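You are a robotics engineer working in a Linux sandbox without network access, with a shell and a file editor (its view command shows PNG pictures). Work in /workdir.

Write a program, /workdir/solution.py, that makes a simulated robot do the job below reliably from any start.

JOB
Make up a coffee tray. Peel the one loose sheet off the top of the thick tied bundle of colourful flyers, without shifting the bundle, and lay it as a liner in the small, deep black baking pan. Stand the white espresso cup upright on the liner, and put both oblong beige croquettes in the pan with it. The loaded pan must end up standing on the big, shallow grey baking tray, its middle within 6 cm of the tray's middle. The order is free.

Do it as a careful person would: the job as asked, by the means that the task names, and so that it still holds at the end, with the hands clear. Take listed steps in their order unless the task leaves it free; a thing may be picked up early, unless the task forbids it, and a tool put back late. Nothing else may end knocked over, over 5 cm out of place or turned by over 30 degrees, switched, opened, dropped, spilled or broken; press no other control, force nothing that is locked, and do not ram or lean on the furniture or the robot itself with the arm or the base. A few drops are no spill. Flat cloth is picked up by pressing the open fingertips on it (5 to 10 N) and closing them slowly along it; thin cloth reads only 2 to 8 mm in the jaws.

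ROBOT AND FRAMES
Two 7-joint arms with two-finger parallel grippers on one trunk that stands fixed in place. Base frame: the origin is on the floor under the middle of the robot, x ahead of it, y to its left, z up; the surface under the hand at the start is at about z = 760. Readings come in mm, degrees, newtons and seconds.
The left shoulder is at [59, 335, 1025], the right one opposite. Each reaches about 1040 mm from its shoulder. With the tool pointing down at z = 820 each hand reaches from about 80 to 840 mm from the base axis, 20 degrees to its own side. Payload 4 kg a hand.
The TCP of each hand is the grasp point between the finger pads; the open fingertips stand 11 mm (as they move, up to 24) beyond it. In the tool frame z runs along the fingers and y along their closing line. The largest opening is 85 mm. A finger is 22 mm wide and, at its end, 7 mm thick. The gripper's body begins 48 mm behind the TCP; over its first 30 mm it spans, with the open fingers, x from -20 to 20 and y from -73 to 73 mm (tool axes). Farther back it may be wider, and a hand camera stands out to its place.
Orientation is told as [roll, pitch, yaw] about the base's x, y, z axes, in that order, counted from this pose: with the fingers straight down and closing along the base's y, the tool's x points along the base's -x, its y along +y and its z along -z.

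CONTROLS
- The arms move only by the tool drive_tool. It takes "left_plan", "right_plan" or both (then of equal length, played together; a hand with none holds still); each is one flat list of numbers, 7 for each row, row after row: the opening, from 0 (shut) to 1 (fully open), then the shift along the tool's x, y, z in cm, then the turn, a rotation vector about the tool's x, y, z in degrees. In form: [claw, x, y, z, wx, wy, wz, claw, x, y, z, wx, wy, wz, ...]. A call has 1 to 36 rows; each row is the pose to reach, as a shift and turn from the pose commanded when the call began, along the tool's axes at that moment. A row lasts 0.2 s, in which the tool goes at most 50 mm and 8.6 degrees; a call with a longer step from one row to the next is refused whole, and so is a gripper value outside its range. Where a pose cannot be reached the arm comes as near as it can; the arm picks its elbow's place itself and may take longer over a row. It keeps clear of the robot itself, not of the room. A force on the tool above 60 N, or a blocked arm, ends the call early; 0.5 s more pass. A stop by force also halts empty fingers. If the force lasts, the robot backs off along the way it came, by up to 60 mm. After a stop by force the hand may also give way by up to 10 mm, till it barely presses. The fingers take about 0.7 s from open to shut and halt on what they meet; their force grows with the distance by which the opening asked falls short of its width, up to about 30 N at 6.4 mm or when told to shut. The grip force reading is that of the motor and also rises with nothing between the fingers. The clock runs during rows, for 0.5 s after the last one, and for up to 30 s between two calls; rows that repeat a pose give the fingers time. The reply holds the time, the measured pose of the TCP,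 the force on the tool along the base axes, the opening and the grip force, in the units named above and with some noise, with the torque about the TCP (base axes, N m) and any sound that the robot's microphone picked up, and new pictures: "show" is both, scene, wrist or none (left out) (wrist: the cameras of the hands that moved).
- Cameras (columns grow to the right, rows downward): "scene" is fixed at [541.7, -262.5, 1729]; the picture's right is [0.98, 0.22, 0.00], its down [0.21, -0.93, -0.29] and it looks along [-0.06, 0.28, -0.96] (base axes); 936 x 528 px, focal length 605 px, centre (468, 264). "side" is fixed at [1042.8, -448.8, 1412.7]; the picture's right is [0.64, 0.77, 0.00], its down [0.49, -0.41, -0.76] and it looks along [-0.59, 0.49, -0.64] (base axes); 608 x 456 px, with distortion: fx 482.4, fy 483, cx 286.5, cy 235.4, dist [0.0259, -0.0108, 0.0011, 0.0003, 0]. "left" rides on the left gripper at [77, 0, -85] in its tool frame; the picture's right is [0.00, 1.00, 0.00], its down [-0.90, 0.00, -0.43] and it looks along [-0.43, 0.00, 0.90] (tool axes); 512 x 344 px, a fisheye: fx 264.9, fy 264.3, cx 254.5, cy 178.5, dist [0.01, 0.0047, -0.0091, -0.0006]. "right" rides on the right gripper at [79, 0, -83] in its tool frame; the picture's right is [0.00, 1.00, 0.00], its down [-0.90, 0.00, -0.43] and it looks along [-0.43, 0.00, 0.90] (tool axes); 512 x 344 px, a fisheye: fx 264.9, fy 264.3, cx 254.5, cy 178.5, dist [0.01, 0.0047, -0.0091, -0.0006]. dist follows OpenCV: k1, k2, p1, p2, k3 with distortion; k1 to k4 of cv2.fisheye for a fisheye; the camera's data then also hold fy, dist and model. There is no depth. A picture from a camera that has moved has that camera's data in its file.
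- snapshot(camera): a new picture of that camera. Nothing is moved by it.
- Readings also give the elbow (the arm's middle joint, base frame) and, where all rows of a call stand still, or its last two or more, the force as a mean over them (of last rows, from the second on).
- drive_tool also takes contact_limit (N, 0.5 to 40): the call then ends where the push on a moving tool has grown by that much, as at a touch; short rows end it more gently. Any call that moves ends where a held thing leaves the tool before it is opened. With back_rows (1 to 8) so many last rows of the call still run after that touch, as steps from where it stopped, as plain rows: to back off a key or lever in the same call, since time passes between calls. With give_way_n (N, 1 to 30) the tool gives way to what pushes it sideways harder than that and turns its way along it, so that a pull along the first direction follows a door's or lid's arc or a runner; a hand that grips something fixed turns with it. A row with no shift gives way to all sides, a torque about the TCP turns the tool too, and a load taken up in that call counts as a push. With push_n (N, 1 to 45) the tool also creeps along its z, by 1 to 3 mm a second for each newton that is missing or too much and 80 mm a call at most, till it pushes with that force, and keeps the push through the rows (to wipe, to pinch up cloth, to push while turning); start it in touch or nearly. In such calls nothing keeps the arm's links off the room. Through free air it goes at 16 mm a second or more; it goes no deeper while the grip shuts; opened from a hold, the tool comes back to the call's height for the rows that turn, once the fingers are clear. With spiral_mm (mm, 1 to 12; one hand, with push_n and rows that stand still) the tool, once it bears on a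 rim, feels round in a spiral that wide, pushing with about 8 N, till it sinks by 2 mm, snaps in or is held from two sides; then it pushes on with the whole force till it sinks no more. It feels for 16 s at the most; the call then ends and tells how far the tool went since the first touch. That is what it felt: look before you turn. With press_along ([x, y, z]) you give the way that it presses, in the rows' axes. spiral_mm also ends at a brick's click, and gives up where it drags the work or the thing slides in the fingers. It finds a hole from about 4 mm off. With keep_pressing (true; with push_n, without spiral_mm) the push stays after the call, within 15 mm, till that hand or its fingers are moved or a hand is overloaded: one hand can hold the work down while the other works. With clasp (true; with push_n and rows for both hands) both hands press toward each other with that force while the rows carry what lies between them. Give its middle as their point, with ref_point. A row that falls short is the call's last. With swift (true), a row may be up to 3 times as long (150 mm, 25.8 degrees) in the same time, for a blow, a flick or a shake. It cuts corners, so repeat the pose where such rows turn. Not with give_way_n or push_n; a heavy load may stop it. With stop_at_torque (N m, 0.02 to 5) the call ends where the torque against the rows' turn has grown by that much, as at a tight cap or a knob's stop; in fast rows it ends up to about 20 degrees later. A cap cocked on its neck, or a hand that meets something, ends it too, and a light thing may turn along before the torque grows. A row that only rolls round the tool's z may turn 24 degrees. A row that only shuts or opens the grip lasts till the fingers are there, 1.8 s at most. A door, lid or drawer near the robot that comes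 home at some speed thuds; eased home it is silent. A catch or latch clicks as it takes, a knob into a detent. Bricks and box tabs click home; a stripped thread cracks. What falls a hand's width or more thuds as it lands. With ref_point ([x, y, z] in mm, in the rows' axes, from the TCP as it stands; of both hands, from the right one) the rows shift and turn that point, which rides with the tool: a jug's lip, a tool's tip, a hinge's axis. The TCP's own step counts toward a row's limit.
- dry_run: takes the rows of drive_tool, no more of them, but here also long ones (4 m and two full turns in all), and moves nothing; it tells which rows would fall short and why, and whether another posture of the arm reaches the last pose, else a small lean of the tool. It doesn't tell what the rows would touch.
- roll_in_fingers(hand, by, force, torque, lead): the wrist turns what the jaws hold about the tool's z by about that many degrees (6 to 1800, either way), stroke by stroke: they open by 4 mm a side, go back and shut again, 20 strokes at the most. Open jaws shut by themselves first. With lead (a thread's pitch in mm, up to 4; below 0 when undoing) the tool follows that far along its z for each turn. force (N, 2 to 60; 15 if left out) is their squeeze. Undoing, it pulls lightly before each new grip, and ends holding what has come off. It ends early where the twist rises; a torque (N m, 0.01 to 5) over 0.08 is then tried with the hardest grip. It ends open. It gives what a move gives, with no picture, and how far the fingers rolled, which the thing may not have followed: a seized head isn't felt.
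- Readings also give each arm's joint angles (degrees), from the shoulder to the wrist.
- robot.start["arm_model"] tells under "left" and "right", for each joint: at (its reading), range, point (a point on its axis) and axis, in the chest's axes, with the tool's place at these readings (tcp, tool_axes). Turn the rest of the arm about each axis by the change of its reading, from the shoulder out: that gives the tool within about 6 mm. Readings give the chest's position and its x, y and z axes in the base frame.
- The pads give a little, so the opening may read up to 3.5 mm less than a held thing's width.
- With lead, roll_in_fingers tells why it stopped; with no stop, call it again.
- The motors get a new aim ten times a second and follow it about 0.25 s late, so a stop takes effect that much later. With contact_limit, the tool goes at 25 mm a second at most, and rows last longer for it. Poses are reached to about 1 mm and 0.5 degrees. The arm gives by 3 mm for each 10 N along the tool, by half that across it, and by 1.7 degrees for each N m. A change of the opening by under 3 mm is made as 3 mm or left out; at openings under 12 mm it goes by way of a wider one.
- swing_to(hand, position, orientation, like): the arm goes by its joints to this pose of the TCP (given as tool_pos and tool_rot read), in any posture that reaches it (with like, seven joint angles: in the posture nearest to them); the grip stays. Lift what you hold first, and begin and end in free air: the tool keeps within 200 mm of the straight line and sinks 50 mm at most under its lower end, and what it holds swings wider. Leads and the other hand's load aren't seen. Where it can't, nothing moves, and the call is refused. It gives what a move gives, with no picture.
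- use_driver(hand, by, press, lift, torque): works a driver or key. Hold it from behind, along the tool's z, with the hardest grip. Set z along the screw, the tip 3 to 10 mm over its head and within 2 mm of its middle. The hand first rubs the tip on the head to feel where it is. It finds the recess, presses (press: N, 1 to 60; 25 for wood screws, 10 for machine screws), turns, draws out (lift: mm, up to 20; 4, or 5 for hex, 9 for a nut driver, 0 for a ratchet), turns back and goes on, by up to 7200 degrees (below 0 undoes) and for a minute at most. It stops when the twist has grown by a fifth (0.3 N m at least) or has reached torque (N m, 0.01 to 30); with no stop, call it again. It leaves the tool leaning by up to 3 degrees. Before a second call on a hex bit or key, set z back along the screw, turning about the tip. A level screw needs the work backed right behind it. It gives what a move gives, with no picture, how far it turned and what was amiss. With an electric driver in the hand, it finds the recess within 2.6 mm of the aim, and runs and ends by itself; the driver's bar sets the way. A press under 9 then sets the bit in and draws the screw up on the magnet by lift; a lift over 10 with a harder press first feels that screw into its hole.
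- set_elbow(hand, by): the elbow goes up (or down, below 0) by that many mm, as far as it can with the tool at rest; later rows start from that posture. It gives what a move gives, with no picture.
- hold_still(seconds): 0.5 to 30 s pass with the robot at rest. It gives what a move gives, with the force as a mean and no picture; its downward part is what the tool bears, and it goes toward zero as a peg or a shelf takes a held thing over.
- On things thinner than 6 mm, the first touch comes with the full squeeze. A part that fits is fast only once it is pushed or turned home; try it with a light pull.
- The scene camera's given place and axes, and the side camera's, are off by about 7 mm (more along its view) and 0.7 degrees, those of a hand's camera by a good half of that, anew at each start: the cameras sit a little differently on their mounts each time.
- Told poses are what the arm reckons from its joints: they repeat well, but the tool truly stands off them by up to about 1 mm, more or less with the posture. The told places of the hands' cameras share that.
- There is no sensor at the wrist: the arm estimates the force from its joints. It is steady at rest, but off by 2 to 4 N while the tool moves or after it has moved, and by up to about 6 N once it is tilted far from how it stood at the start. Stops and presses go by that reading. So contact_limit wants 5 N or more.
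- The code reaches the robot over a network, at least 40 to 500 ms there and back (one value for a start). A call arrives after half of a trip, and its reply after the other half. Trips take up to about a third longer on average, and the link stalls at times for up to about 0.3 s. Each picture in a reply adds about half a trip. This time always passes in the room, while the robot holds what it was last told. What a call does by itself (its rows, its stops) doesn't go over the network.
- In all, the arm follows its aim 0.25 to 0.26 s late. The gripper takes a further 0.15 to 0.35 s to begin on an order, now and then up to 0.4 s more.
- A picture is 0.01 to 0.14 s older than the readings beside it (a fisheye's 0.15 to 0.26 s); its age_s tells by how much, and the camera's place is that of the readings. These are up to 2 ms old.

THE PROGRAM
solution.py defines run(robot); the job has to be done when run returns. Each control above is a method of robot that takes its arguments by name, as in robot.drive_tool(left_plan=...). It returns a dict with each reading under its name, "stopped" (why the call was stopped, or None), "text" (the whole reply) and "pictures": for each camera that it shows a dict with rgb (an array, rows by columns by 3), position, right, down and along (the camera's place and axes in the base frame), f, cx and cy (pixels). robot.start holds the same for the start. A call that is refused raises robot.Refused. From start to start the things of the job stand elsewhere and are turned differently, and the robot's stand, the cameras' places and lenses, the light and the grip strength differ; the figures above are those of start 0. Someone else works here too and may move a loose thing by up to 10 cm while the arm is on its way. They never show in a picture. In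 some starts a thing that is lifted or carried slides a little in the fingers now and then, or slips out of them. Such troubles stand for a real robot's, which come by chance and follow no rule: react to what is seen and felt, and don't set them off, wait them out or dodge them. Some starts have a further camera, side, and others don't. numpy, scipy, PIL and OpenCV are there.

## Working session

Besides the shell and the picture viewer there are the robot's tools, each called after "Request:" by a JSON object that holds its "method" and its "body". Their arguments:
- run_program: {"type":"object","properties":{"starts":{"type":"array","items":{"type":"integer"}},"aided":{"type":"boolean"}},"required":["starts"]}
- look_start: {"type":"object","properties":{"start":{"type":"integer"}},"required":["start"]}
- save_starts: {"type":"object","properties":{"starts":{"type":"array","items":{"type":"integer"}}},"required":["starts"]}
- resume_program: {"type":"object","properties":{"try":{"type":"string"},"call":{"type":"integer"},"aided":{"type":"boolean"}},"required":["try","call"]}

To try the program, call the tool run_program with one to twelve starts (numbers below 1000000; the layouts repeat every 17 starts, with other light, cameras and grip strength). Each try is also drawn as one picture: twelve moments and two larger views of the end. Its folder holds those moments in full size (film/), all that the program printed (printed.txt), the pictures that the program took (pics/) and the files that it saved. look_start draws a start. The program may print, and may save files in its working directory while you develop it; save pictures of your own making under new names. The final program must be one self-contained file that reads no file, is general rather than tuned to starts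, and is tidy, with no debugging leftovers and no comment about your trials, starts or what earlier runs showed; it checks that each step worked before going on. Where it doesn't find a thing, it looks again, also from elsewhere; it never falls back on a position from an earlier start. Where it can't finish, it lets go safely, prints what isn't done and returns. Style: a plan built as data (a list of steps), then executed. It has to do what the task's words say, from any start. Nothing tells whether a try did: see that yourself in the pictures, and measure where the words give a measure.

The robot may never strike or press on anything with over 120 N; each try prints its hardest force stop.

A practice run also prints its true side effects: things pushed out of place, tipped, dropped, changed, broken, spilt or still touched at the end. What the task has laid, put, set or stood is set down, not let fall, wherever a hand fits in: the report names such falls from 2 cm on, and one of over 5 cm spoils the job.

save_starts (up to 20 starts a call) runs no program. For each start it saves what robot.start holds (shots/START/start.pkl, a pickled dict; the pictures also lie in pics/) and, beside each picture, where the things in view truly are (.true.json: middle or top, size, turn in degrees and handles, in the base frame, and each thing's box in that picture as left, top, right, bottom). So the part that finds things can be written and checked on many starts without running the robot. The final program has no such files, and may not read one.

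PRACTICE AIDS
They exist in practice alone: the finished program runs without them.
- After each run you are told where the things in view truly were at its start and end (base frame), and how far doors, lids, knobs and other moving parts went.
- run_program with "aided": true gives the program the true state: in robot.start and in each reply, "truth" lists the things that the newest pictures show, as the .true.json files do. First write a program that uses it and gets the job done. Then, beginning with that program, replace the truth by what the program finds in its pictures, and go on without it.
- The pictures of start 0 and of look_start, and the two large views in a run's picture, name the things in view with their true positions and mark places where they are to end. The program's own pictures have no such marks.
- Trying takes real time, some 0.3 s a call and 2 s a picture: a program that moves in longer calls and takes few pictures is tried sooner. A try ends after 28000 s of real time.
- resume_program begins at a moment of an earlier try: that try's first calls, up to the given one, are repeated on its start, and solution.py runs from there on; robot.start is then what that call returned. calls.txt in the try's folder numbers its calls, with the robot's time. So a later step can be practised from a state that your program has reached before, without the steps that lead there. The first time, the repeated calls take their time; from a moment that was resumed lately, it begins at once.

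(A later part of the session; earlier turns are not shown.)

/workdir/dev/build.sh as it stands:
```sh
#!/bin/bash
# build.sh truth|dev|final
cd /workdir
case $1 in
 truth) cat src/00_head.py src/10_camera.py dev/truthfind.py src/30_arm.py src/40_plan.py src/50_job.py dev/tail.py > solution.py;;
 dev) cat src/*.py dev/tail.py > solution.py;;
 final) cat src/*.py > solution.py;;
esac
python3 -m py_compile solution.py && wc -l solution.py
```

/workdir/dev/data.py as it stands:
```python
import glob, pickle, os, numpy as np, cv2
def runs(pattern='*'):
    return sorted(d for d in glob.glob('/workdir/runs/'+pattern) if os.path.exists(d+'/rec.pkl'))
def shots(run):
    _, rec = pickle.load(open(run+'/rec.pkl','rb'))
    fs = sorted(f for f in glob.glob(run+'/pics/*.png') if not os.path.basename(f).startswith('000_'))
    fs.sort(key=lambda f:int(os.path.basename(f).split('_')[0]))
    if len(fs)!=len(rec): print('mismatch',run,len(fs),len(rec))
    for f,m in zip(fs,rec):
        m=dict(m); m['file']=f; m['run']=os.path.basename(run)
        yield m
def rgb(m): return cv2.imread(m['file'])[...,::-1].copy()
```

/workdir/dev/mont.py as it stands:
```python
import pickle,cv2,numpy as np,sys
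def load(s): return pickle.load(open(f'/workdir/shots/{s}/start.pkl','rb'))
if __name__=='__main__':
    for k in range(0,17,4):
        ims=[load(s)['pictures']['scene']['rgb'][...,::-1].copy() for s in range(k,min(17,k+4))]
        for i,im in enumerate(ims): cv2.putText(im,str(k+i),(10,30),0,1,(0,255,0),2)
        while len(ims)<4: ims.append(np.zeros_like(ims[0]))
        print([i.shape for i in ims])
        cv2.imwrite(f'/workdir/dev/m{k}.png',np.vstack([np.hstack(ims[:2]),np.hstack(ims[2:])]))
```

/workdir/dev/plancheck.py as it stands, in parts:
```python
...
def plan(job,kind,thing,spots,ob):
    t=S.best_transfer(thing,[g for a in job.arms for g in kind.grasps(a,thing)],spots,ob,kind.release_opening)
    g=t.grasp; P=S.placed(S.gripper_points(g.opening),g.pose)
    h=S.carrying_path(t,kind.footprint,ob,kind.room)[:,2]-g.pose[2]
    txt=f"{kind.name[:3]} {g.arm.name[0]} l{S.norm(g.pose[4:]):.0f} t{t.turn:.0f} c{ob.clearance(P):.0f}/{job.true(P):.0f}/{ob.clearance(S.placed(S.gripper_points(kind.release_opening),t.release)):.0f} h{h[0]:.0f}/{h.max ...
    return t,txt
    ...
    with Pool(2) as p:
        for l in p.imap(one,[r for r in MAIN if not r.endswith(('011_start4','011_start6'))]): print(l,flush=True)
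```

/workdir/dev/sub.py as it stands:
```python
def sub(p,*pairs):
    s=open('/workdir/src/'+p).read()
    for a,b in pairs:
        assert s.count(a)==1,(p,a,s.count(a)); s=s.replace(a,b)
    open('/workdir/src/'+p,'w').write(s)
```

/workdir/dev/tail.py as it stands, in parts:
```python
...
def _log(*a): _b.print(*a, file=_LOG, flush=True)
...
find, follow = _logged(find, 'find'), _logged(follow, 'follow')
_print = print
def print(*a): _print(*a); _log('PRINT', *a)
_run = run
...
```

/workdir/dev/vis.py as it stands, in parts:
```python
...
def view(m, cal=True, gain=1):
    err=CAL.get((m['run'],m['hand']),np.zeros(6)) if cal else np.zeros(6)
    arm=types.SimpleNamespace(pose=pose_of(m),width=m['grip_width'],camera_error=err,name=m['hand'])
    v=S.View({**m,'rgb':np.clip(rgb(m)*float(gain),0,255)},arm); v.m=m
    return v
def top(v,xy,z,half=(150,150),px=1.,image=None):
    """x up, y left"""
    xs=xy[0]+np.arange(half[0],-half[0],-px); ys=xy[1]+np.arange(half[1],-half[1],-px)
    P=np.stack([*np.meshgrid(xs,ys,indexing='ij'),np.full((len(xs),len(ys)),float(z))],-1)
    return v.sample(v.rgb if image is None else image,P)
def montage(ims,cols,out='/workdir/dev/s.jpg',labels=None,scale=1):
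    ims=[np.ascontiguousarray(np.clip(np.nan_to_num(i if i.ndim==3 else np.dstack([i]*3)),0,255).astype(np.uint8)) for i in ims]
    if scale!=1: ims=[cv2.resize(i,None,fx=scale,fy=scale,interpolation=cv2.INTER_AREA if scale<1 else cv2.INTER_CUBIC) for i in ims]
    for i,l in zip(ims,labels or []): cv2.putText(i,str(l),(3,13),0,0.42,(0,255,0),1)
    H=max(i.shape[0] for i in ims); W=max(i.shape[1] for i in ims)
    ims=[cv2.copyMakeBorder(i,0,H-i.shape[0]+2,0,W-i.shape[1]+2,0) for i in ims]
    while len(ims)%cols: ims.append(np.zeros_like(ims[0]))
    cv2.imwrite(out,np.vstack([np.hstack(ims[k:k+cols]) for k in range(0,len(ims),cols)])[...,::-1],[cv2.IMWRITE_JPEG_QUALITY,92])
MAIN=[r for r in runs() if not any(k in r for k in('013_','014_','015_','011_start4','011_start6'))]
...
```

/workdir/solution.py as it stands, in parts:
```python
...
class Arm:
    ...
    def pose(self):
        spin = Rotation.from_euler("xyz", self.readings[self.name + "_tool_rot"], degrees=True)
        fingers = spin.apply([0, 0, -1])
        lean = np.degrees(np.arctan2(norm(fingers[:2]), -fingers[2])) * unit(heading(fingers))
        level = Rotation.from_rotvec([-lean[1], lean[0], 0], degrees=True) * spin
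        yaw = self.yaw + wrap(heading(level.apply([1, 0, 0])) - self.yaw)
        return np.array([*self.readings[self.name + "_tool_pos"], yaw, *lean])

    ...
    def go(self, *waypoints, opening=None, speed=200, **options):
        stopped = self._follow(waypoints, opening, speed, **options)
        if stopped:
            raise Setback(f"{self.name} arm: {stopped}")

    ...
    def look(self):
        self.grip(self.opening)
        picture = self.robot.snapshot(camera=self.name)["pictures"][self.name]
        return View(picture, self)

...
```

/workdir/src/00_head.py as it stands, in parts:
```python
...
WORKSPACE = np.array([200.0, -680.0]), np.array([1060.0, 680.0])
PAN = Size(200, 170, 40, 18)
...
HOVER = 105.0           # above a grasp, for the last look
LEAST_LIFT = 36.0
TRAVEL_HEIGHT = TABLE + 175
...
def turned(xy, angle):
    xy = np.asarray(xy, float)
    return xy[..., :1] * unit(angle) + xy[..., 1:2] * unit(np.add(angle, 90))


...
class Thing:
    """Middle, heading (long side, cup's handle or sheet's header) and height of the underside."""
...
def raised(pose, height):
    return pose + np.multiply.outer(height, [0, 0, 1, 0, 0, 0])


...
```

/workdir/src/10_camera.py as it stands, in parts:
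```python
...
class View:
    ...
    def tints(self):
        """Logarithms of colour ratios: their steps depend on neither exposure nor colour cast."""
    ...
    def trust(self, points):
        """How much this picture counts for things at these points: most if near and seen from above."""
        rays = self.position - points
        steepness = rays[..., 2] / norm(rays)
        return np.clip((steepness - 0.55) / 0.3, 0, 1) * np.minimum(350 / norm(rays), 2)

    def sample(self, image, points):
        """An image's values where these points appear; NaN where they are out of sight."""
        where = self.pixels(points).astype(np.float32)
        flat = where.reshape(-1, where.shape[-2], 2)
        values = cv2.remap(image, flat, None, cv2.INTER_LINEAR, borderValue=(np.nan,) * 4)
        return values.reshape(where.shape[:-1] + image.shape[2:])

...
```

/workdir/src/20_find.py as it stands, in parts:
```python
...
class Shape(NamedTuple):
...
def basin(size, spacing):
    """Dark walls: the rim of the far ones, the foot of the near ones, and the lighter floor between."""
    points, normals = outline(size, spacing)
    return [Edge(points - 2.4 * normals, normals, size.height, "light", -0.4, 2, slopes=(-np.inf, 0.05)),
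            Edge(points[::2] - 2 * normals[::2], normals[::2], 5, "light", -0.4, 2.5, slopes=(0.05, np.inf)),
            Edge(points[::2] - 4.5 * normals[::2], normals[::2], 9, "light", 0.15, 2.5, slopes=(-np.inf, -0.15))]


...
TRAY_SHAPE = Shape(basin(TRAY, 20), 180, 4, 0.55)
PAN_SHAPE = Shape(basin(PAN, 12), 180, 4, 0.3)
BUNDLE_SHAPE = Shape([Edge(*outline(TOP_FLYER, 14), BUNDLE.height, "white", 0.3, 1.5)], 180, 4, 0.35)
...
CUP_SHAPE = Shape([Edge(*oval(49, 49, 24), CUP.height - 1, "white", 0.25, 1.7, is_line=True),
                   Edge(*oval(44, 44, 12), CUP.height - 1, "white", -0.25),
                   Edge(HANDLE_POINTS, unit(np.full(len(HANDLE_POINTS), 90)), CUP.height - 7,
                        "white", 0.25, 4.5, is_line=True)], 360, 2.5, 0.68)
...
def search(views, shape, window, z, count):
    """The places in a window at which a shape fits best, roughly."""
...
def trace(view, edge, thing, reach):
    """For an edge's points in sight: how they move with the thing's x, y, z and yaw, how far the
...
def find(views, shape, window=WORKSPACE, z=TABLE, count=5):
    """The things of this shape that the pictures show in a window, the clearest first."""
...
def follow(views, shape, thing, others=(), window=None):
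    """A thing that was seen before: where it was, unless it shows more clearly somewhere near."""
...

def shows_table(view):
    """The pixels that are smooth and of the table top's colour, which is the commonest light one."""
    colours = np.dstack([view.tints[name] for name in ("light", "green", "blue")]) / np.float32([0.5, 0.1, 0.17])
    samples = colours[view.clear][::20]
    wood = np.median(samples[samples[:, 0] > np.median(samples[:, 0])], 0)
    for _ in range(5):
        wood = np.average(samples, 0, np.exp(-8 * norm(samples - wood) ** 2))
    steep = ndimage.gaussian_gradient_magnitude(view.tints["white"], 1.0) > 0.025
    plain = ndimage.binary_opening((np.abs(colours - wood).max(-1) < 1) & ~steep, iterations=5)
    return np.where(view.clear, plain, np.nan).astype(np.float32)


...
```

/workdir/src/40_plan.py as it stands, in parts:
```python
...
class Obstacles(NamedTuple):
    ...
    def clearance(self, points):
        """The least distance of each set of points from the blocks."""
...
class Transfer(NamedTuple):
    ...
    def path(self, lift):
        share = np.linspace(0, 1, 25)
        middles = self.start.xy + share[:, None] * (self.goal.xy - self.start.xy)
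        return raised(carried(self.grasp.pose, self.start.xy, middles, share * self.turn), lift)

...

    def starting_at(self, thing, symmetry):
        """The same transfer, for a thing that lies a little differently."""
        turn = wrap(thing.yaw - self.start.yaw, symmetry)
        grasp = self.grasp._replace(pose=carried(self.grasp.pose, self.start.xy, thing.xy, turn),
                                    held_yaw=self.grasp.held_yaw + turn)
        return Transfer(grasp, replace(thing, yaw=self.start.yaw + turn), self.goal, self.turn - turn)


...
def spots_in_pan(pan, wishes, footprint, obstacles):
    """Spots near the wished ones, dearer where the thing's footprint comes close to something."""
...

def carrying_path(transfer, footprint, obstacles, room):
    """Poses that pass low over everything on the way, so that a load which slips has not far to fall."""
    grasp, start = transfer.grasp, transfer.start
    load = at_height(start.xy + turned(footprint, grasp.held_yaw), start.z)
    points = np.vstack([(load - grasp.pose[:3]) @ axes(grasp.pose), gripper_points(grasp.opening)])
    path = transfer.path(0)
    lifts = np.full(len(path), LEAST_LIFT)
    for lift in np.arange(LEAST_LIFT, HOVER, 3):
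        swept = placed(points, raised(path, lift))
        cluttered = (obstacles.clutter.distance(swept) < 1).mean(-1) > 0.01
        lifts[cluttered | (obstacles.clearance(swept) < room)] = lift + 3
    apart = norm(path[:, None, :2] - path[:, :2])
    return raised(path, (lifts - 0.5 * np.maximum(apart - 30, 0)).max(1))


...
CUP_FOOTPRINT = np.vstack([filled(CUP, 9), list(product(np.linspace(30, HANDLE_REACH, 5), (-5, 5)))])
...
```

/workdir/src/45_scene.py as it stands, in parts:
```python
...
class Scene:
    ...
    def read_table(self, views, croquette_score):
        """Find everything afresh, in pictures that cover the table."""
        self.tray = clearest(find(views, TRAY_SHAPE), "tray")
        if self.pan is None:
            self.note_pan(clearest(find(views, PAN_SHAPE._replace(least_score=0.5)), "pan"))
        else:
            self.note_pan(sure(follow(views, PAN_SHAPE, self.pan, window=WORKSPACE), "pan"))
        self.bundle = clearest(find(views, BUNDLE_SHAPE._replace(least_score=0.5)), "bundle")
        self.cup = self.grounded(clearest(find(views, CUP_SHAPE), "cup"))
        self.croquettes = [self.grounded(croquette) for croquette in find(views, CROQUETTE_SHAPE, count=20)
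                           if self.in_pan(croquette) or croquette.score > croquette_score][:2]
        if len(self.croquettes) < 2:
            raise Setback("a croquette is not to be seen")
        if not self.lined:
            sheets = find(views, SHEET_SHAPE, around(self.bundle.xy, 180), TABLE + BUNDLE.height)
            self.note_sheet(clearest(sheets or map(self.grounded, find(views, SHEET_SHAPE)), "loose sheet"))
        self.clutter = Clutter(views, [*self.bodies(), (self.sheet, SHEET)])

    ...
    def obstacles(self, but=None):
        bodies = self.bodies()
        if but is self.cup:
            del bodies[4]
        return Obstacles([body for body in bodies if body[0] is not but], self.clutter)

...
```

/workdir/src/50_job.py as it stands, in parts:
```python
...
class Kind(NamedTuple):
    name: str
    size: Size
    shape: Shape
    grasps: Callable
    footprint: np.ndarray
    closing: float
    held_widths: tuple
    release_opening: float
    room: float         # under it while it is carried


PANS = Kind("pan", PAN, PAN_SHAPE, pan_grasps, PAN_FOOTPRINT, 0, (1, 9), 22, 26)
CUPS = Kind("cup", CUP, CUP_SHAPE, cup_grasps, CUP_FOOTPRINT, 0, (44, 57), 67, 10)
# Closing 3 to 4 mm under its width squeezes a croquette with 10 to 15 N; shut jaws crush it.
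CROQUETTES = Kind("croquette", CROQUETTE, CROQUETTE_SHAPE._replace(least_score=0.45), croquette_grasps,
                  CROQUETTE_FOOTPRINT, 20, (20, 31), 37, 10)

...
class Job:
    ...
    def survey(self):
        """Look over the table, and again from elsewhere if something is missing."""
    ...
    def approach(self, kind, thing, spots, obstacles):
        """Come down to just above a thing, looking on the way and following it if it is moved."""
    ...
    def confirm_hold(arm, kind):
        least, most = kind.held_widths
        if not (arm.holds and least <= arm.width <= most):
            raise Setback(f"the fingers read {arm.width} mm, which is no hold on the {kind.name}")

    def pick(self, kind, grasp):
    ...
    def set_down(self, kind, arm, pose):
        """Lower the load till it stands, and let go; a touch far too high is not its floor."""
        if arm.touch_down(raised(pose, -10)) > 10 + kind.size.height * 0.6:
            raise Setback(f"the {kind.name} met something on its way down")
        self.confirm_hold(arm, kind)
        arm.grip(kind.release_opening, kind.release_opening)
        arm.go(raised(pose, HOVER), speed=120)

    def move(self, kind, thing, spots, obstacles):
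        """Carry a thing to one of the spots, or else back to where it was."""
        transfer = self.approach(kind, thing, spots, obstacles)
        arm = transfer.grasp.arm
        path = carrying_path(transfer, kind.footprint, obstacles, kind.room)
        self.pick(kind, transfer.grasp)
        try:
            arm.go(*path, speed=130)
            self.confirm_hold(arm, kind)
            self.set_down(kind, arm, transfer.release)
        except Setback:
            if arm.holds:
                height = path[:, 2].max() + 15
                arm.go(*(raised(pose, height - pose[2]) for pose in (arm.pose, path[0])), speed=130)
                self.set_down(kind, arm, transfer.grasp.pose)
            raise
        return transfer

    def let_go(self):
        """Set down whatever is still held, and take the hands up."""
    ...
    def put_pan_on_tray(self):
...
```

View /workdir/dev/s.jpg

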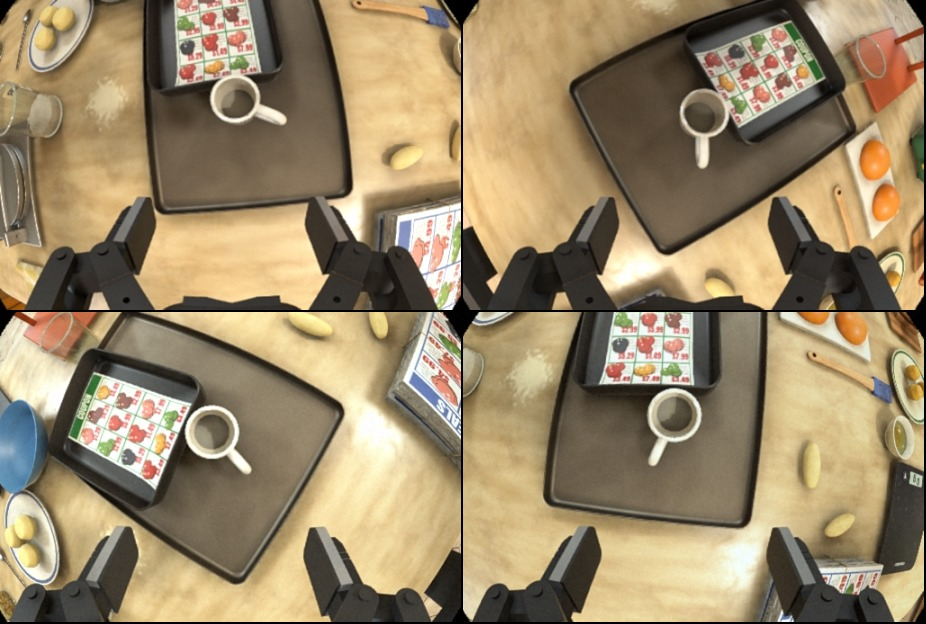

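```bash
cd /workdir; cat > dev/scores.py <<'EOF'
import re,glob,sys,collections,numpy as np
R=collections.defaultdict(list)
for f in sorted(sum((glob.glob(f'/workdir/runs/{p}*/log.txt') for p in sys.argv[1:]),[])):
    run=f.split('/')[3]
    if run in('031_start116','031_start120','025_start47'): continue
    w=''
    for l in open(f):
        m=re.match(r'\d+ PIC \w+ (\S+)',l)
        if m: w=m[1].replace('execute/',''); w='survey' if 'survey' in w else w.split('/')[0][:9]+'/'+('inspect' if 'inspect' in w else 'relook' if 'closely' in w else 'near')
        m=re.match(r'\s+(find|follow) (\w+) (.*)',l)
        if m:
            s=re.findall(r's(-?[\d.]+)\]',m[3].split('->')[-1])
            if m[1]=='follow' or w=='survey': R[m[2],w].append((float(s[0]) if s else -1,run))
for k,v in sorted(R.items()):
    v.sort(); print(*k,len(v),np.percentile([a[0] for a in v],[5,50]).round(2),[(a,b[-9:]) for a,b in v[:3]])
EOF
python3 dev/scores.py 026 027 029 030 031
```

```text
bundle lay_liner/near 100 [0.52 0.62] [(0.47, '_start117'), (0.48, '_start112'), (0.5, '_start114')]
bundle survey 73 [0.65 0.71] [(0.63, '_start117'), (0.64, '_start106'), (0.64, '_start112')]
croquette put_croqu/near 186 [0.77 0.91] [(-1, '_start108'), (0.46, '_start114'), (0.71, '9_start73')]
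croquette put_croqu/relook 2 [0.83 0.87] [(0.83, '_start114'), (0.91, '_start108')]
croquette survey 65 [0.72 0.81] [(0.65, '6_start58'), (0.65, '_start114'), (0.69, '9_start73')]
cup put_croqu/inspect 92 [0.93 0.96] [(0.8, '_start109'), (0.84, '_start109'), (0.88, '9_start73')]
cup stand_cup/inspect 45 [0.94 0.96] [(0.81, '_start109'), (0.89, '9_start73'), (0.94, '7_start55')]
cup stand_cup/near 136 [0.85 0.95] [(-1, '6_start47'), (-1, '9_start74'), (-1, '_start101')]
cup stand_cup/relook 9 [0.92 0.96] [(0.92, '9_start72'), (0.93, '7_start61'), (0.95, '9_start73')]
cup survey 65 [0.87 0.91] [(0.82, '_start109'), (0.84, '9_start71'), (0.87, '6_start52')]
pan lay_liner/inspect 50 [0.6 0.7] [(0.54, '_start102'), (0.55, '_start118'), (0.6, '6_start50')]
pan lay_liner/near 50 [0.83 0.92] [(0.79, '9_start71'), (0.79, '_start105'), (0.82, '6_start54')]
pan put_croqu/inspect 92 [0.62 0.76] [(0.58, '7_start60'), (0.58, '_start118'), (0.59, '_start118')]
pan put_pan_o/inspect 50 [0.91 0.94] [(0.87, '_start102'), (0.87, '_start107'), (0.91, '_start118')]
pan put_pan_o/near 128 [0.58 0.89] [(-1, '6_start57'), (0.35, '_start111'), (0.35, '_start118')]
pan put_pan_o/relook 9 [0.93 0.95] [(0.91, '_start115'), (0.95, '6_start57'), (0.95, '7_start62')]
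pan stand_cup/inspect 45 [0.65 0.77] [(0.62, '_start102'), (0.63, '_start118'), (0.65, '_start101')]
pan survey 73 [0.61 0.84] [(0.53, '9_start72'), (0.55, '9_start74'), (0.59, '6_start47')]
sheet lay_liner/inspect 50 [0.52 0.6 ] [(0.5, '_start100'), (0.52, '7_start62'), (0.52, '_start110')]
sheet lay_liner/near 100 [0.52 0.6 ] [(0.44, '9_start73'), (0.45, '9_start73'), (0.5, '_start106')]
sheet survey 55 [0.41 0.49] [(0.38, '_start114'), (0.39, '9_start73'), (0.4, '_start117')]
tray lay_liner/inspect 50 [0.96 0.98] [(0.95, '7_start62'), (0.96, '7_start59'), (0.96, '_start100')]
tray put_croqu/inspect 92 [0.96 0.98] [(0.95, '7_start62'), (0.95, '7_start62'), (0.95, '_start102')]
tray put_pan_o/inspect 50 [0.97 0.98] [(0.97, '7_start61'), (0.97, '7_start65'), (0.97, '9_start72')]
tray stand_cup/inspect 45 [0.97 0.98] [(0.97, '7_start61'), (0.97, '_start102'), (0.97, '_start106')]
tray survey 74 [0.71 0.82] [(0.62, '6_start52'), (0.64, '_start113'), (0.69, '9_start69')]
```

```bash
cd /workdir; cat > /tmp/e.py <<'EOF'
import sys; sys.path.insert(0,'/workdir/dev')
from sub import sub
sub('00_head.py', ("LEAST_LIFT = 36.0", "LEAST_LIFT = 42.0"))
sub('20_find.py', ("PAN_SHAPE = Shape(basin(PAN, 12), 180, 4, 0.3)", "PAN_SHAPE = Shape(basin(PAN, 12), 180, 4, 0.48)"))
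sub('45_scene.py',
('find(views, PAN_SHAPE._replace(least_score=0.5))', 'find(views, PAN_SHAPE)'),
('follow(views, PAN_SHAPE, self.pan, window=WORKSPACE)', 'follow(views, PAN_SHAPE._replace(least_score=0.3), self.pan, window=WORKSPACE)'))
sub('40_plan.py',
("        share = np.linspace(0, 1, 25)", "        share = np.linspace(0, 1, 37)"),
('''def carrying_path(transfer, footprint, obstacles, room):
    """Poses that pass low over everything on the way, so that a load which slips has not far to fall."""
''', '''def carrying_path(transfer, footprint, sag, obstacles):
    """Poses that clear everything on the way even if the load sags, and keep it low in case it falls."""
'''),
("grasp.held_yaw), start.z)", "grasp.held_yaw), start.z - sag)"),
("(obstacles.clearance(swept) < room)]", "(obstacles.clearance(swept) < 6)]"),
("(lifts - 0.5 * np.maximum(apart - 30, 0)).max(1)", "(lifts - np.maximum(apart - 20, 0)).max(1)"))
sub('50_job.py',
("    room: float         # under it while it is carried\n", "    sag: float          # how far it can slide down in the fingers and still be held\n"),
("(1, 9), 22, 26)", "(1, 9), 22, 22)"),
("(44, 57), 67, 10)", "(44, 57), 67, 28)"),
("(20, 31), 37, 10)", "(20, 31), 37, 4)"),
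("carrying_path(transfer, kind.footprint, obstacles, kind.room)", "carrying_path(transfer, kind.footprint, kind.sag, obstacles)"))
EOF
python3 /tmp/e.py; dev/build.sh dev; export OMP_NUM_THREADS=1 OPENBLAS_NUM_THREADS=1; python3 - <<'EOF'
s=open('dev/plancheck.py').read()
s=s.replace('S.carrying_path(t,kind.footprint,ob,kind.room)','S.carrying_path(t,kind.footprint,kind.sag,ob)').replace(' h{h[0]:.0f}/{h.max():.0f}/{h[-1]:.0f}"',' h{h[::4].round().astype(int)}"')
s=s.replace("[r for r in MAIN if not r.endswith(('011_start4','011_start6'))]","[r for r in MAIN if sys.argv[1] in r]")
open('dev/plancheck.py','w').write(s)
EOF
python3 dev/plancheck.py 030_start10 | sed -E 's/ l[0-9]+ t-?[0-9]+ c[-0-9\/]+//g; s/sheet[^|]*\|//'
```

```text
1431 solution.pymultiprocessing.pool.RemoteTraceback: 
"""
Traceback (most recent call last):
  File "/workdir/dev/plancheck.py", line 17, in one
    bl=[(S.Thing(np.array(t['centre'][:2]),t.get('yaw') or 0,t['centre'][2]-t['size'][2]/2),S.Size(*t['size'],1)) for v in vs for t in v.picture['truth'] if t['name'] not in own and 'size' in t]
                                                                                                                                       ~~~~~~~~~^^^^^^^^^
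TypeError: 'NoneType' object is not iterable
"""

The above exception was the direct cause of the following exception:

Traceback (most recent call last):
  File "/workdir/dev/plancheck.py", line 33, in <module>
    for l in p.imap(one,[r for r in MAIN if sys.argv[1] in r]): print(l,flush=True)
             ~~~~~~^^^^^^^^^^^^^^^^^^^^^^^^^^^^^^^^^^^^^^^^^^^
TypeError: 'NoneType' object is not iterable
```

```bash
cd /workdir; export OMP_NUM_THREADS=1 OPENBLAS_NUM_THREADS=1; sed -i "s/for t in v.picture\['truth'\] if/for t in v.picture['truth'] or [] if/" dev/plancheck.py; python3 dev/plancheck.py 030_start10 2>&1 | sed -E 's/ l[0-9]+ t-?[0-9]+ c[-0-9\/]+//g; s/sheet[^|]*\|//' | tail -12
```

```text
100 pan l h[48 48 48 48 48 48 48 48 48 42] |  cup l h[42 42 54 54 78 78 78 60 42 42] | cro r h[42 42 42 42 42 42 54 54 54 42] | cro r h[42 42 44 54 54 54 50 45 45 42]
101 pan l h[49 75 78 78 73 55 48 48 48 48] |  cup l h[42 42 61 78 78 78 78 78 54 42] | cro r h[42 66 66 66 66 66 42 54 69 66] | cro r h[42 42 42 42 42 42 54 54 54 54]
102 pan l h[42 42 48 48 48 48 48 48 48 48] |  cup l h[42 54 54 73 78 78 78 78 49 42] | cro r h[42 42 42 42 42 45 54 54 54 48] | cro r h[42 42 42 42 42 53 54 68 69 68]
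103 pan l h[42 48 48 48 48 48 48 48 45 42] |  cup l h[42 51 54 78 78 78 78 78 58 42] | cro r h[42 42 42 42 42 53 54 54 54 53] | cro r h[42 42 42 53 54 54 61 69 69 69]
104 pan l h[42 52 78 78 78 78 78 78 59 42] |  cup l h[42 54 54 78 78 78 78 60 42 42] | cro r h[42 42 48 54 54 54 54 54 54 53] | cro r h[42 42 42 42 42 53 54 54 68 68]
105 pan l h[78 78 78 78 78 64 48 48 48 42] |  cup l h[42 42 54 73 78 78 78 78 56 42] | cro r h[42 42 42 42 42 42 48 54 54 54] | cro r h[42 42 42 54 54 54 61 69 69 69]
106 pan r h[42 48 48 48 48 48 48 48 48 42] |  cup r h[42 42 54 62 78 78 78 62 42 42] | cro r h[42 66 66 66 66 66 59 54 54 42] | cro r h[42 42 42 46 54 54 54 54 54 43]
107 pan l h[42 42 48 48 48 48 48 48 48 42] |  cup l h[42 42 54 60 78 78 78 78 63 42] | cro r h[42 42 42 50 54 54 54 54 54 43] | cro r h[42 42 42 42 42 54 54 67 69 67]
108 pan l h[46 48 48 48 48 48 48 48 48 42] |  cup l h[42 54 54 78 78 78 78 78 51 42] | cro r h[51 51 42 42 54 54 54 54 54 42] | cro r h[42 42 43 54 54 54 54 66 69 69]
109 pan l h[48 48 48 48 48 48 48 48 48 42] |  cup l h[42 42 47 54 78 78 78 78 52 42] | cro r h[42 42 42 48 54 54 54 54 54 54] | cro r h[42 42 42 46 54 54 54 45 45 42]
```

```bash
cd /workdir; export OMP_NUM_THREADS=1 OPENBLAS_NUM_THREADS=1; python3 - <<'EOF'
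import sys,warnings; sys.path.insert(0,'dev'); warnings.simplefilter('ignore')
from vis import *
ims=[];lab=[]
for r in ('029_start69','029_start71','029_start72','029_start74'):
    ms=[m for m in shots('/workdir/runs/'+r)][-12:]
    cups=[t for m in ms for t in m['truth'] or [] if t['name']=='espresso cup']; c=cups[-1]; print(r,c)
    P=np.array(c['centre']); vs=sorted([view(m) for m in ms],key=lambda v:-np.nan_to_num(v.trust(P)*np.isfinite(v.sample(v.tints['light'],P[None,None]))[0,0]))[:5]
    for v in vs: ims.append(top(v,P[:2],P[2],(75,75),0.8)); lab.append(str((v.position-P).round().astype(int)))
montage(ims,5,labels=lab)
EOF
```

```text
029_start69 {'name': 'espresso cup', 'centre': [693.0, 82.0, 787.0], 'size': [91.0, 53.0, 50.0], 'yaw': 95.0, 'tilt': 88, 'foot_top_z': [745.0, 829.0], 'handles': [[694.0, 117.0, 773.0]]}
029_start71 {'name': 'espresso cup', 'centre': [734.0, -24.0, 787.0], 'size': [91.0, 53.0, 50.0], 'yaw': 166.0, 'tilt': 88, 'foot_top_z': [745.0, 829.0], 'handles': [[699.0, -19.0, 773.0]]}
029_start72 {'name': 'espresso cup', 'centre': [643.0, -48.0, 783.0], 'size': [91.0, 53.0, 50.0], 'yaw': 94.0, 'tilt': 88, 'foot_top_z': [741.0, 825.0], 'handles': [[643.0, -13.0, 769.0]]}
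029_start74 {'name': 'espresso cup', 'centre': [553.0, 66.0, 779.0], 'size': [91.0, 53.0, 50.0], 'yaw': 176.0, 'tilt': 88, 'foot_top_z': [737.0, 821.0], 'handles': [[518.0, 65.0, 765.0]]}
```

View /workdir/dev/s.jpg

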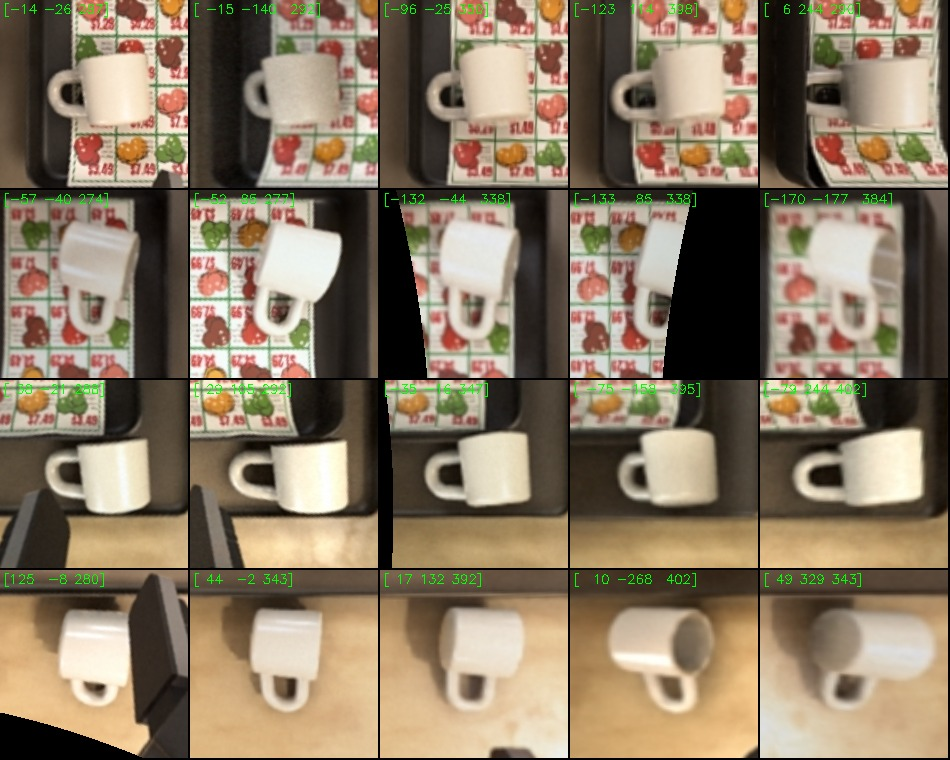

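```bash
cd /workdir; cat > /tmp/e.py <<'EOF'
import sys; sys.path.insert(0,'/workdir/dev')
from sub import sub
sub('20_find.py', ('''def shows_table(view):''', '''def shows_rim(view, cup):
    """Whether a cup's rim is right where it is thought to be."""
    *_, strength = trace(view, CUP_SHAPE.edges[0], cup, 2.5)
    return len(strength) > 5 and strength.mean() > 0.6


def shows_table(view):'''))
sub('40_plan.py', ('''    def starting_at(self, thing, symmetry):''', '''    def load(self, pose):
        """The thing as it should hang in the hand at a pose on the way."""
        turn, rise = pose[3] - self.grasp.pose[3], pose[2] - self.grasp.pose[2]
        xy = pose[:2] + turned(self.start.xy - self.grasp.pose[:2], turn)
        return Thing(xy, self.grasp.held_yaw + turn, self.start.z + rise)

    def starting_at(self, thing, symmetry):'''))
sub('50_job.py',
('''    def move(self, kind, thing, spots, obstacles):''', '''    def carry(self, kind, transfer, obstacles):
        arm = transfer.grasp.arm
        path, low_path = (carrying_path(transfer, kind.footprint, sag, obstacles) for sag in (kind.sag, LEAST_SAG))
        climb = np.argmax(path[:, 2] > low_path[:, 2].max() + 3)
        if kind is CUPS and climb:
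            # The cup is taken high over the pan's wall only if a look shows that it has slid down.
            arm.go(*path[:climb], speed=130)
            path = (low_path if shows_rim(arm.look(), transfer.load(arm.pose)) else path)[climb:]
            self.confirm_hold(arm, kind)
        arm.go(*path, speed=130)
        self.confirm_hold(arm, kind)

    def move(self, kind, thing, spots, obstacles):'''),
('''        path = carrying_path(transfer, kind.footprint, kind.sag, obstacles)
''', ''),
('''            arm.go(*path, speed=130)
            self.confirm_hold(arm, kind)
            self.set_down(kind, arm, transfer.release)''', '''            self.carry(kind, transfer, obstacles)
            self.set_down(kind, arm, transfer.release)'''),
('''                height = path[:, 2].max() + 15
                arm.go(*(raised(pose, height - pose[2]) for pose in (arm.pose, path[0])), speed=130)
''', '''                back = raised(transfer.grasp.pose, HOVER)
                arm.go(raised(arm.pose, back[2] - arm.pose[2]), back, speed=130)
'''),
("(20, 31), 37, 4)", "(20, 31), 37, LEAST_SAG)"))
sub('00_head.py', ("LEAST_LIFT = 42.0", "LEAST_LIFT, LEAST_SAG = 42.0, 4.0"))
EOF
python3 /tmp/e.py
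python3 - <<'EOF'
s=open('/workdir/dev/tail.py').read()
s=s.replace("_print = print\n", '''_shows_rim = shows_rim
def shows_rim(view, cup):
    st = trace(view, CUP_SHAPE.edges[0], cup, 2.5)[-1]
    _log('    rim', len(st), st.mean().round(2), cup.xy.round(1).tolist(), round(cup.z, 1), round(cup.yaw)); return _shows_rim(view, cup)
_print = print
''')
open('/workdir/dev/tail.py','w').write(s)
EOF
cat > dev/cuponly.py <<'EOF'

# DEV: only pan and cup; on every second carry the cup is gripped near its rim, to stand in for a slide
def _cup_trials(job):
    job.survey(); job.put_pan_on_tray()
    sc = job.scene; home = sc.cup
    for high in (0, 27, 12):
        ob = sc.obstacles(but=sc.cup)
        tr = job.approach(CUPS, sc.cup, spots_in_pan(sc.pan, [(40, 0)], CUP_FOOTPRINT, ob), ob)
        arm = tr.grasp.arm
        job.pick(CUPS, tr.grasp._replace(pose=raised(tr.grasp.pose, high)))
        path = carrying_path(tr, CUP_FOOTPRINT, 28, ob)
        climb = np.argmax(path[:, 2] > tr.grasp.pose[2] + 57)
        _log('TRIAL', high, climb)
        for k in (climb // 2 + 1, max(climb, 2)):
            arm.go(path[0] if arm.pose[2] < path[0, 2] - 3 else arm.pose, path[k - 1], speed=130)
            shows_rim(arm.look(), tr.load(arm.pose))
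        arm.go(path[0], speed=130)
        job.set_down(CUPS, arm, raised(tr.grasp.pose, high))
    job.let_go()
def execute(plan, job): _cup_trials(job)
EOF
cat src/*.py dev/tail.py dev/cuponly.py > solution.py; python3 -m py_compile solution.py
```

```text
(no output)
```

Request:
{"method": "run_program", "body": {"starts": [124,125,1058,35], "aided": true}}

```text
start 124: the program ran to its end; ended at 90 s after 35 calls; force stops 0; side effects: baking pan was let fall 3 cm into its place; picture: runs/032_start124/film.png
truly, at the start (base frame, mm): coupon flyer middle [500.0, -220.0, 816.0], its own corners [[456.0, -325.0, 816.0], [565.0, -314.0, 816.0], [544.0, -115.0, 816.0], [435.0, -126.0, 816.0]], 100% lying open; baking pan middle [498.0, 321.0, 780.0], turned -11.0 degrees; espresso cup middle [481.0, -26.0, 785.0], turned 161.0 degrees; croquette middle [806.0, -134.0, 771.0], turned -46.0 degrees; croquette middle [893.0, -261.0, 773.0], turned -141.0 degrees; baking tray middle [787.0, 49.0, 770.0], turned 0.0 degrees; tied bundle of flyers middle [520.0, -220.0, 788.0], turned 0.0 degrees; table rag middle [483.0, 523.0, 764.0], its own corners [[420.0, 586.0, 761.0], [419.0, 579.0, 762.0], [423.0, 579.0, 764.0], [431.0, 584.0, 765.0]], 29% lying open; kitchen scale middle [730.0, -440.0, 769.0], turned 90.0 degrees; tortilla press lever middle [746.0, 540.0, 806.0], turned to -0.0 degrees (shut 0.0, open 105.0); kitchen scale tare button middle [816.0, -385.0, 779.0], slid to -0.0 (shut 0.0, open 2.0); tortilla press middle [728.0, 540.0, 795.0], turned 90.0 degrees
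truly, at the end (base frame, mm): coupon flyer middle [500.0, -220.0, 816.0], its own corners [[456.0, -325.0, 816.0], [565.0, -314.0, 816.0], [544.0, -115.0, 816.0], [435.0, -126.0, 816.0]], 100% lying open; baking pan middle [543.0, 266.0, 780.0], turned -25.0 degrees; espresso cup middle [481.0, -26.0, 785.0], turned 161.0 degrees; croquette middle [806.0, -134.0, 771.0], turned -46.0 degrees; croquette middle [893.0, -261.0, 773.0], turned -141.0 degrees; baking tray middle [787.0, 49.0, 770.0], turned 0.0 degrees; table rag middle [483.0, 523.0, 764.0], its own corners [[420.0, 586.0, 761.0], [419.0, 579.0, 762.0], [423.0, 579.0, 764.0], [431.0, 584.0, 765.0]], 29% lying open; tied bundle of flyers middle [520.0, -220.0, 788.0], turned 0.0 degrees; tortilla press lever middle [746.0, 540.0, 806.0], turned to -0.0 degrees (shut 0.0, open 105.0); tortilla press middle [728.0, 540.0, 795.0], turned 90.0 degrees; kitchen scale middle [730.0, -440.0, 769.0], turned 90.0 degrees
truly, parts that move: tortilla press lever turns from 0 (shut) to 105 (open) degrees: -0 at the start, -0 to -0 on the way, -0 at the end; kitchen scale tare button slides from 0 (shut) to 2 (open) mm: -0 at the start, -0 to -0 on the way, -0 at the end
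cannot go on: left arm: stopped in row 8 (left hand): the held thing left the tool; the commanded pose is now the measured one
not done: put the pan on the tray
not done: lay the loose sheet in the pan
not done: stand the cup on the liner
not done: put the first croquette in the pan
not done: put the second croquette in the pan

start 125: the program ran to its end; ended at 203 s after 103 calls; force stops 0; side effects: none; picture: runs/032_start125/film.png
truly, at the start (base frame, mm): coupon flyer middle [500.0, -220.0, 816.0], its own corners [[456.0, -325.0, 816.0], [565.0, -314.0, 816.0], [544.0, -115.0, 816.0], [435.0, -126.0, 816.0]], 100% lying open; baking pan middle [533.0, 311.0, 780.0], turned 0.0 degrees; espresso cup middle [520.0, 120.0, 785.0], turned 138.0 degrees; croquette middle [699.0, -148.0, 771.0], turned 86.0 degrees; croquette middle [790.0, -135.0, 773.0], turned -174.0 degrees; baking tray middle [787.0, 49.0, 770.0], turned 0.0 degrees; tied bundle of flyers middle [520.0, -220.0, 788.0], turned 0.0 degrees; table rag middle [483.0, 523.0, 764.0], its own corners [[420.0, 586.0, 761.0], [419.0, 579.0, 762.0], [423.0, 579.0, 764.0], [431.0, 584.0, 765.0]], 29% lying open; kitchen scale middle [730.0, -440.0, 769.0], turned 90.0 degrees; kitchen scale tare button middle [816.0, -385.0, 779.0], slid to -0.0 (shut 0.0, open 2.0)
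truly, at the end (base frame, mm): coupon flyer middle [500.0, -220.0, 816.0], its own corners [[456.0, -325.0, 816.0], [565.0, -314.0, 816.0], [544.0, -115.0, 816.0], [435.0, -126.0, 816.0]], 100% lying open; baking pan middle [768.0, 50.0, 784.0], turned -90.0 degrees; espresso cup middle [517.0, 119.0, 785.0], turned 135.0 degrees; croquette middle [699.0, -148.0, 771.0], turned 86.0 degrees; croquette middle [790.0, -135.0, 773.0], turned -174.0 degrees; baking tray middle [787.0, 49.0, 770.0], turned 0.0 degrees; table rag middle [483.0, 523.0, 764.0], its own corners [[420.0, 586.0, 761.0], [419.0, 579.0, 762.0], [423.0, 579.0, 764.0], [431.0, 584.0, 765.0]], 29% lying open; tied bundle of flyers middle [520.0, -220.0, 788.0], turned 0.0 degrees; tortilla press lever middle [746.0, 540.0, 806.0], turned to -0.0 degrees (shut 0.0, open 105.0); tortilla press middle [728.0, 540.0, 795.0], turned 90.0 degrees; kitchen scale middle [730.0, -440.0, 769.0], turned 90.0 degrees
truly, parts that move: kitchen scale tare button slides from 0 (shut) to 2 (open) mm: -0 at the start, -0 to -0 on the way, -0 at the end; tortilla press lever turns from 0 (shut) to 105 (open) degrees: -0 at the start, -0 to -0 on the way, -0 at the end
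not done: lay the loose sheet in the pan
not done: stand the cup on the liner
not done: put the first croquette in the pan
not done: put the second croquette in the pan

start 1058: the program ran to its end; ended at 266 s after 122 calls; force stops 0; side effects: none; picture: runs/032_start1058/film.png
truly, at the start (base frame, mm): coupon flyer middle [500.0, -270.0, 816.0], its own corners [[456.0, -375.0, 816.0], [565.0, -364.0, 816.0], [544.0, -165.0, 816.0], [435.0, -176.0, 816.0]], 100% lying open; baking pan middle [494.0, 258.0, 780.0], turned 9.0 degrees; espresso cup middle [499.0, -45.0, 785.0], turned 63.0 degrees; croquette middle [571.0, -437.0, 771.0], turned -157.0 degrees; croquette middle [743.0, -188.0, 773.0], turned 152.0 degrees; baking tray middle [787.0, -1.0, 770.0], turned 0.0 degrees; tied bundle of flyers middle [520.0, -270.0, 788.0], turned 0.0 degrees; table rag middle [483.0, 473.0, 764.0], its own corners [[420.0, 536.0, 761.0], [419.0, 529.0, 762.0], [423.0, 529.0, 764.0], [431.0, 534.0, 765.0]], 29% lying open; tortilla press lever middle [746.0, 490.0, 806.0], turned to -0.0 degrees (shut 0.0, open 105.0); flour canister middle [850.0, 350.0, 815.0], turned 90.0 degrees; tortilla press middle [728.0, 490.0, 795.0], turned 90.0 degrees
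truly, at the end (base frame, mm): coupon flyer middle [500.0, -270.0, 816.0], its own corners [[456.0, -375.0, 816.0], [565.0, -364.0, 816.0], [544.0, -165.0, 816.0], [435.0, -176.0, 816.0]], 100% lying open; baking pan middle [768.0, -1.0, 784.0], turned -90.0 degrees; espresso cup middle [500.0, -44.0, 785.0], turned 62.0 degrees; croquette middle [571.0, -437.0, 771.0], turned -157.0 degrees; croquette middle [743.0, -188.0, 773.0], turned 152.0 degrees; baking tray middle [787.0, -1.0, 770.0], turned 0.0 degrees; table rag middle [483.0, 473.0, 764.0], its own corners [[420.0, 536.0, 761.0], [419.0, 529.0, 762.0], [423.0, 529.0, 764.0], [431.0, 534.0, 765.0]], 29% lying open; tied bundle of flyers middle [520.0, -270.0, 788.0], turned 0.0 degrees; tortilla press middle [728.0, 490.0, 795.0], turned 90.0 degrees; tortilla press lever middle [746.0, 490.0, 806.0], turned to -0.0 degrees (shut 0.0, open 105.0); kitchen scale middle [730.0, -490.0, 769.0], turned 90.0 degrees
truly, parts that move: tortilla press lever turns from 0 (shut) to 105 (open) degrees: -0 at the start, -0 to -0 on the way, -0 at the end; kitchen scale tare button slides from 0 (shut) to 2 (open) mm: -0 at the start, -0 to -0 on the way, -0 at the end
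not done: lay the loose sheet in the pan
not done: stand the cup on the liner
not done: put the first croquette in the pan
not done: put the second croquette in the pan

start 35: the program ran to its end; ended at 227 s after 124 calls; force stops 0; side effects: none; picture: runs/032_start35/film.png
truly, at the start (base frame, mm): coupon flyer middle [450.0, -220.0, 816.0], its own corners [[406.0, -325.0, 816.0], [515.0, -314.0, 816.0], [494.0, -115.0, 816.0], [385.0, -126.0, 816.0]], 100% lying open; baking pan middle [444.0, 181.0, 780.0], turned -175.0 degrees; espresso cup middle [460.0, -29.0, 785.0], turned 171.0 degrees; croquette middle [662.0, -226.0, 771.0], turned 119.0 degrees; croquette middle [743.0, -150.0, 773.0], turned 5.0 degrees; baking tray middle [737.0, 49.0, 770.0], turned 0.0 degrees; tied bundle of flyers middle [470.0, -220.0, 788.0], turned 0.0 degrees; kitchen scale middle [680.0, -440.0, 769.0], turned 90.0 degrees; table rag middle [433.0, 523.0, 764.0], its own corners [[370.0, 586.0, 761.0], [369.0, 579.0, 762.0], [373.0, 579.0, 764.0], [381.0, 584.0, 765.0]], 29% lying open; flour canister middle [800.0, 400.0, 815.0], turned 90.0 degrees; kitchen scale tare button middle [766.0, -385.0, 779.0], slid to -0.0 (shut 0.0, open 2.0); oil dish middle [830.0, -350.0, 778.0], turned -90.0 degrees; tortilla press lever middle [696.0, 540.0, 806.0], turned to -0.0 degrees (shut 0.0, open 105.0); tortilla press middle [678.0, 540.0, 795.0], turned 90.0 degrees
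truly, at the end (base frame, mm): coupon flyer middle [450.0, -220.0, 816.0], its own corners [[406.0, -325.0, 816.0], [515.0, -314.0, 816.0], [494.0, -115.0, 816.0], [385.0, -126.0, 816.0]], 100% lying open; baking pan middle [717.0, 49.0, 784.0], turned -90.0 degrees; espresso cup middle [458.0, -33.0, 785.0], turned 171.0 degrees; croquette middle [662.0, -226.0, 771.0], turned 119.0 degrees; croquette middle [743.0, -150.0, 773.0], turned 5.0 degrees; baking tray middle [737.0, 49.0, 770.0], turned 0.0 degrees; table rag middle [433.0, 523.0, 764.0], its own corners [[370.0, 586.0, 761.0], [369.0, 579.0, 762.0], [373.0, 579.0, 764.0], [381.0, 584.0, 765.0]], 29% lying open; tied bundle of flyers middle [470.0, -220.0, 788.0], turned 0.0 degrees; tortilla press lever middle [696.0, 540.0, 806.0], turned to -0.0 degrees (shut 0.0, open 105.0); tortilla press middle [678.0, 540.0, 795.0], turned 90.0 degrees; kitchen scale middle [680.0, -440.0, 769.0], turned 90.0 degrees
truly, parts that move: kitchen scale tare button slides from 0 (shut) to 2 (open) mm: -0 at the start, -0 to -0 on the way, -0 at the end; tortilla press lever turns from 0 (shut) to 105 (open) degrees: -0 at the start, -0 to -0 on the way, -0 at the end
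not done: lay the loose sheet in the pan
not done: stand the cup on the liner
not done: put the first croquette in the pan
not done: put the second croquette in the pan
```

```bash
cd /workdir; dev/build.sh dev; for r in 032_start125 032_start1058 032_start35; do echo == $r; grep -E "TRIAL|^ +rim|PIC.*espresso" runs/$r/log.txt | python3 -c "
import sys,re
for l in sys.stdin:
    m=re.search(r\"\('espresso cup', [^)]*\)\",l)
    print(m[0] if m else l.rstrip(), end=' ' if m else '\n')" | cut -c1-190; done
export OMP_NUM_THREADS=1 OPENBLAS_NUM_THREADS=1; python3 - <<'EOF'
import sys,warnings,re; sys.path.insert(0,'dev'); warnings.simplefilter('ignore')
from vis import *
ims=[]
for r in ('032_start125','032_start1058','032_start35'):
    ms=[m for m in shots('/workdir/runs/'+r) if m['where']=='execute/look']
    ims+=[view(m).rgb[60:330,100:410] for m in ms[1::2]]
montage(ims,3,scale=0.9)
EOF
```

```text
1457 solution.py
== 032_start125
('espresso cup', [520.0, 120.0, 785.0], 138.0, 0) TRIAL 0 9
('espresso cup', [548.0, 113.0, 840.0], 139.0, 0)     rim 9 0.78 [560.7, 100.6] 814.5 139
('espresso cup', [579.0, 106.0, 839.0], 141.0, 0)     rim 9 0.81 [591.7, 93.6] 813.6 141
('espresso cup', [519.0, 120.0, 785.0], 137.0, 0) TRIAL 27 9
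('espresso cup', [548.0, 113.0, 812.0], 137.0, 0)     rim 9 0.65 [560.2, 100.2] 813.5 138
('espresso cup', [579.0, 106.0, 812.0], 139.0, 0)     rim 9 0.65 [590.9, 93.7] 813.6 140
('espresso cup', [519.0, 120.0, 785.0], 136.0, 0) TRIAL 12 9
('espresso cup', [548.0, 113.0, 827.0], 137.0, 1)     rim 9 0.62 [559.5, 99.8] 813.6 137
('espresso cup', [578.0, 105.0, 827.0], 138.0, 1)     rim 9 0.63 [590.1, 92.2] 814.0 139
== 032_start1058
('espresso cup', [499.0, -45.0, 785.0], 63.0, 0) TRIAL 0 12
('espresso cup', [551.0, -35.0, 832.0], 62.0, 0)     rim 10 0.82 [543.1, -50.5] 807.2 61
('espresso cup', [596.0, -27.0, 839.0], 62.0, 0)     rim 10 0.85 [588.2, -42.6] 814.4 61
('espresso cup', [500.0, -45.0, 785.0], 62.0, 0) TRIAL 27 12
('espresso cup', [553.0, -35.0, 806.0], 62.0, 0)     rim 10 0.53 [544.0, -50.8] 807.4 61
('espresso cup', [597.0, -26.0, 812.0], 62.0, 0)     rim 10 0.54 [588.1, -42.5] 814.0 61
TRIAL 12 12
('espresso cup', [552.0, -34.0, 821.0], 62.0, 0)     rim 10 0.51 [543.0, -50.7] 807.0 61
('espresso cup', [596.0, -25.0, 828.0], 62.0, 0)     rim 10 0.55 [587.7, -40.6] 814.4 61
== 032_start35
('espresso cup', [460.0, -29.0, 785.0], 171.0, 0) TRIAL 0 9
('espresso cup', [489.0, -21.0, 839.0], 170.0, 0)     rim 5 1.0 [509.1, -24.5] 813.7 171
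('espresso cup', [521.0, -12.0, 839.0], 169.0, 0)     rim 5 1.0 [540.7, -15.5] 814.1 170
('espresso cup', [459.0, -31.0, 785.0], 171.0, 0) TRIAL 27 9
('espresso cup', [490.0, -22.0, 812.0], 170.0, 1)     rim 5 0.34 [509.8, -25.5] 813.3 171
('espresso cup', [520.0, -13.0, 813.0], 169.0, 0)     rim 5 0.33 [540.0, -17.2] 815.0 170
('espresso cup', [459.0, -32.0, 785.0], 171.0, 0) TRIAL 12 9
('espresso cup', [490.0, -23.0, 826.0], 170.0, 0)     rim 5 0.98 [509.3, -26.9] 813.5 170
('espresso cup', [521.0, -14.0, 826.0], 170.0, 0)     rim 5 0.98 [540.8, -17.4] 814.1 170
```

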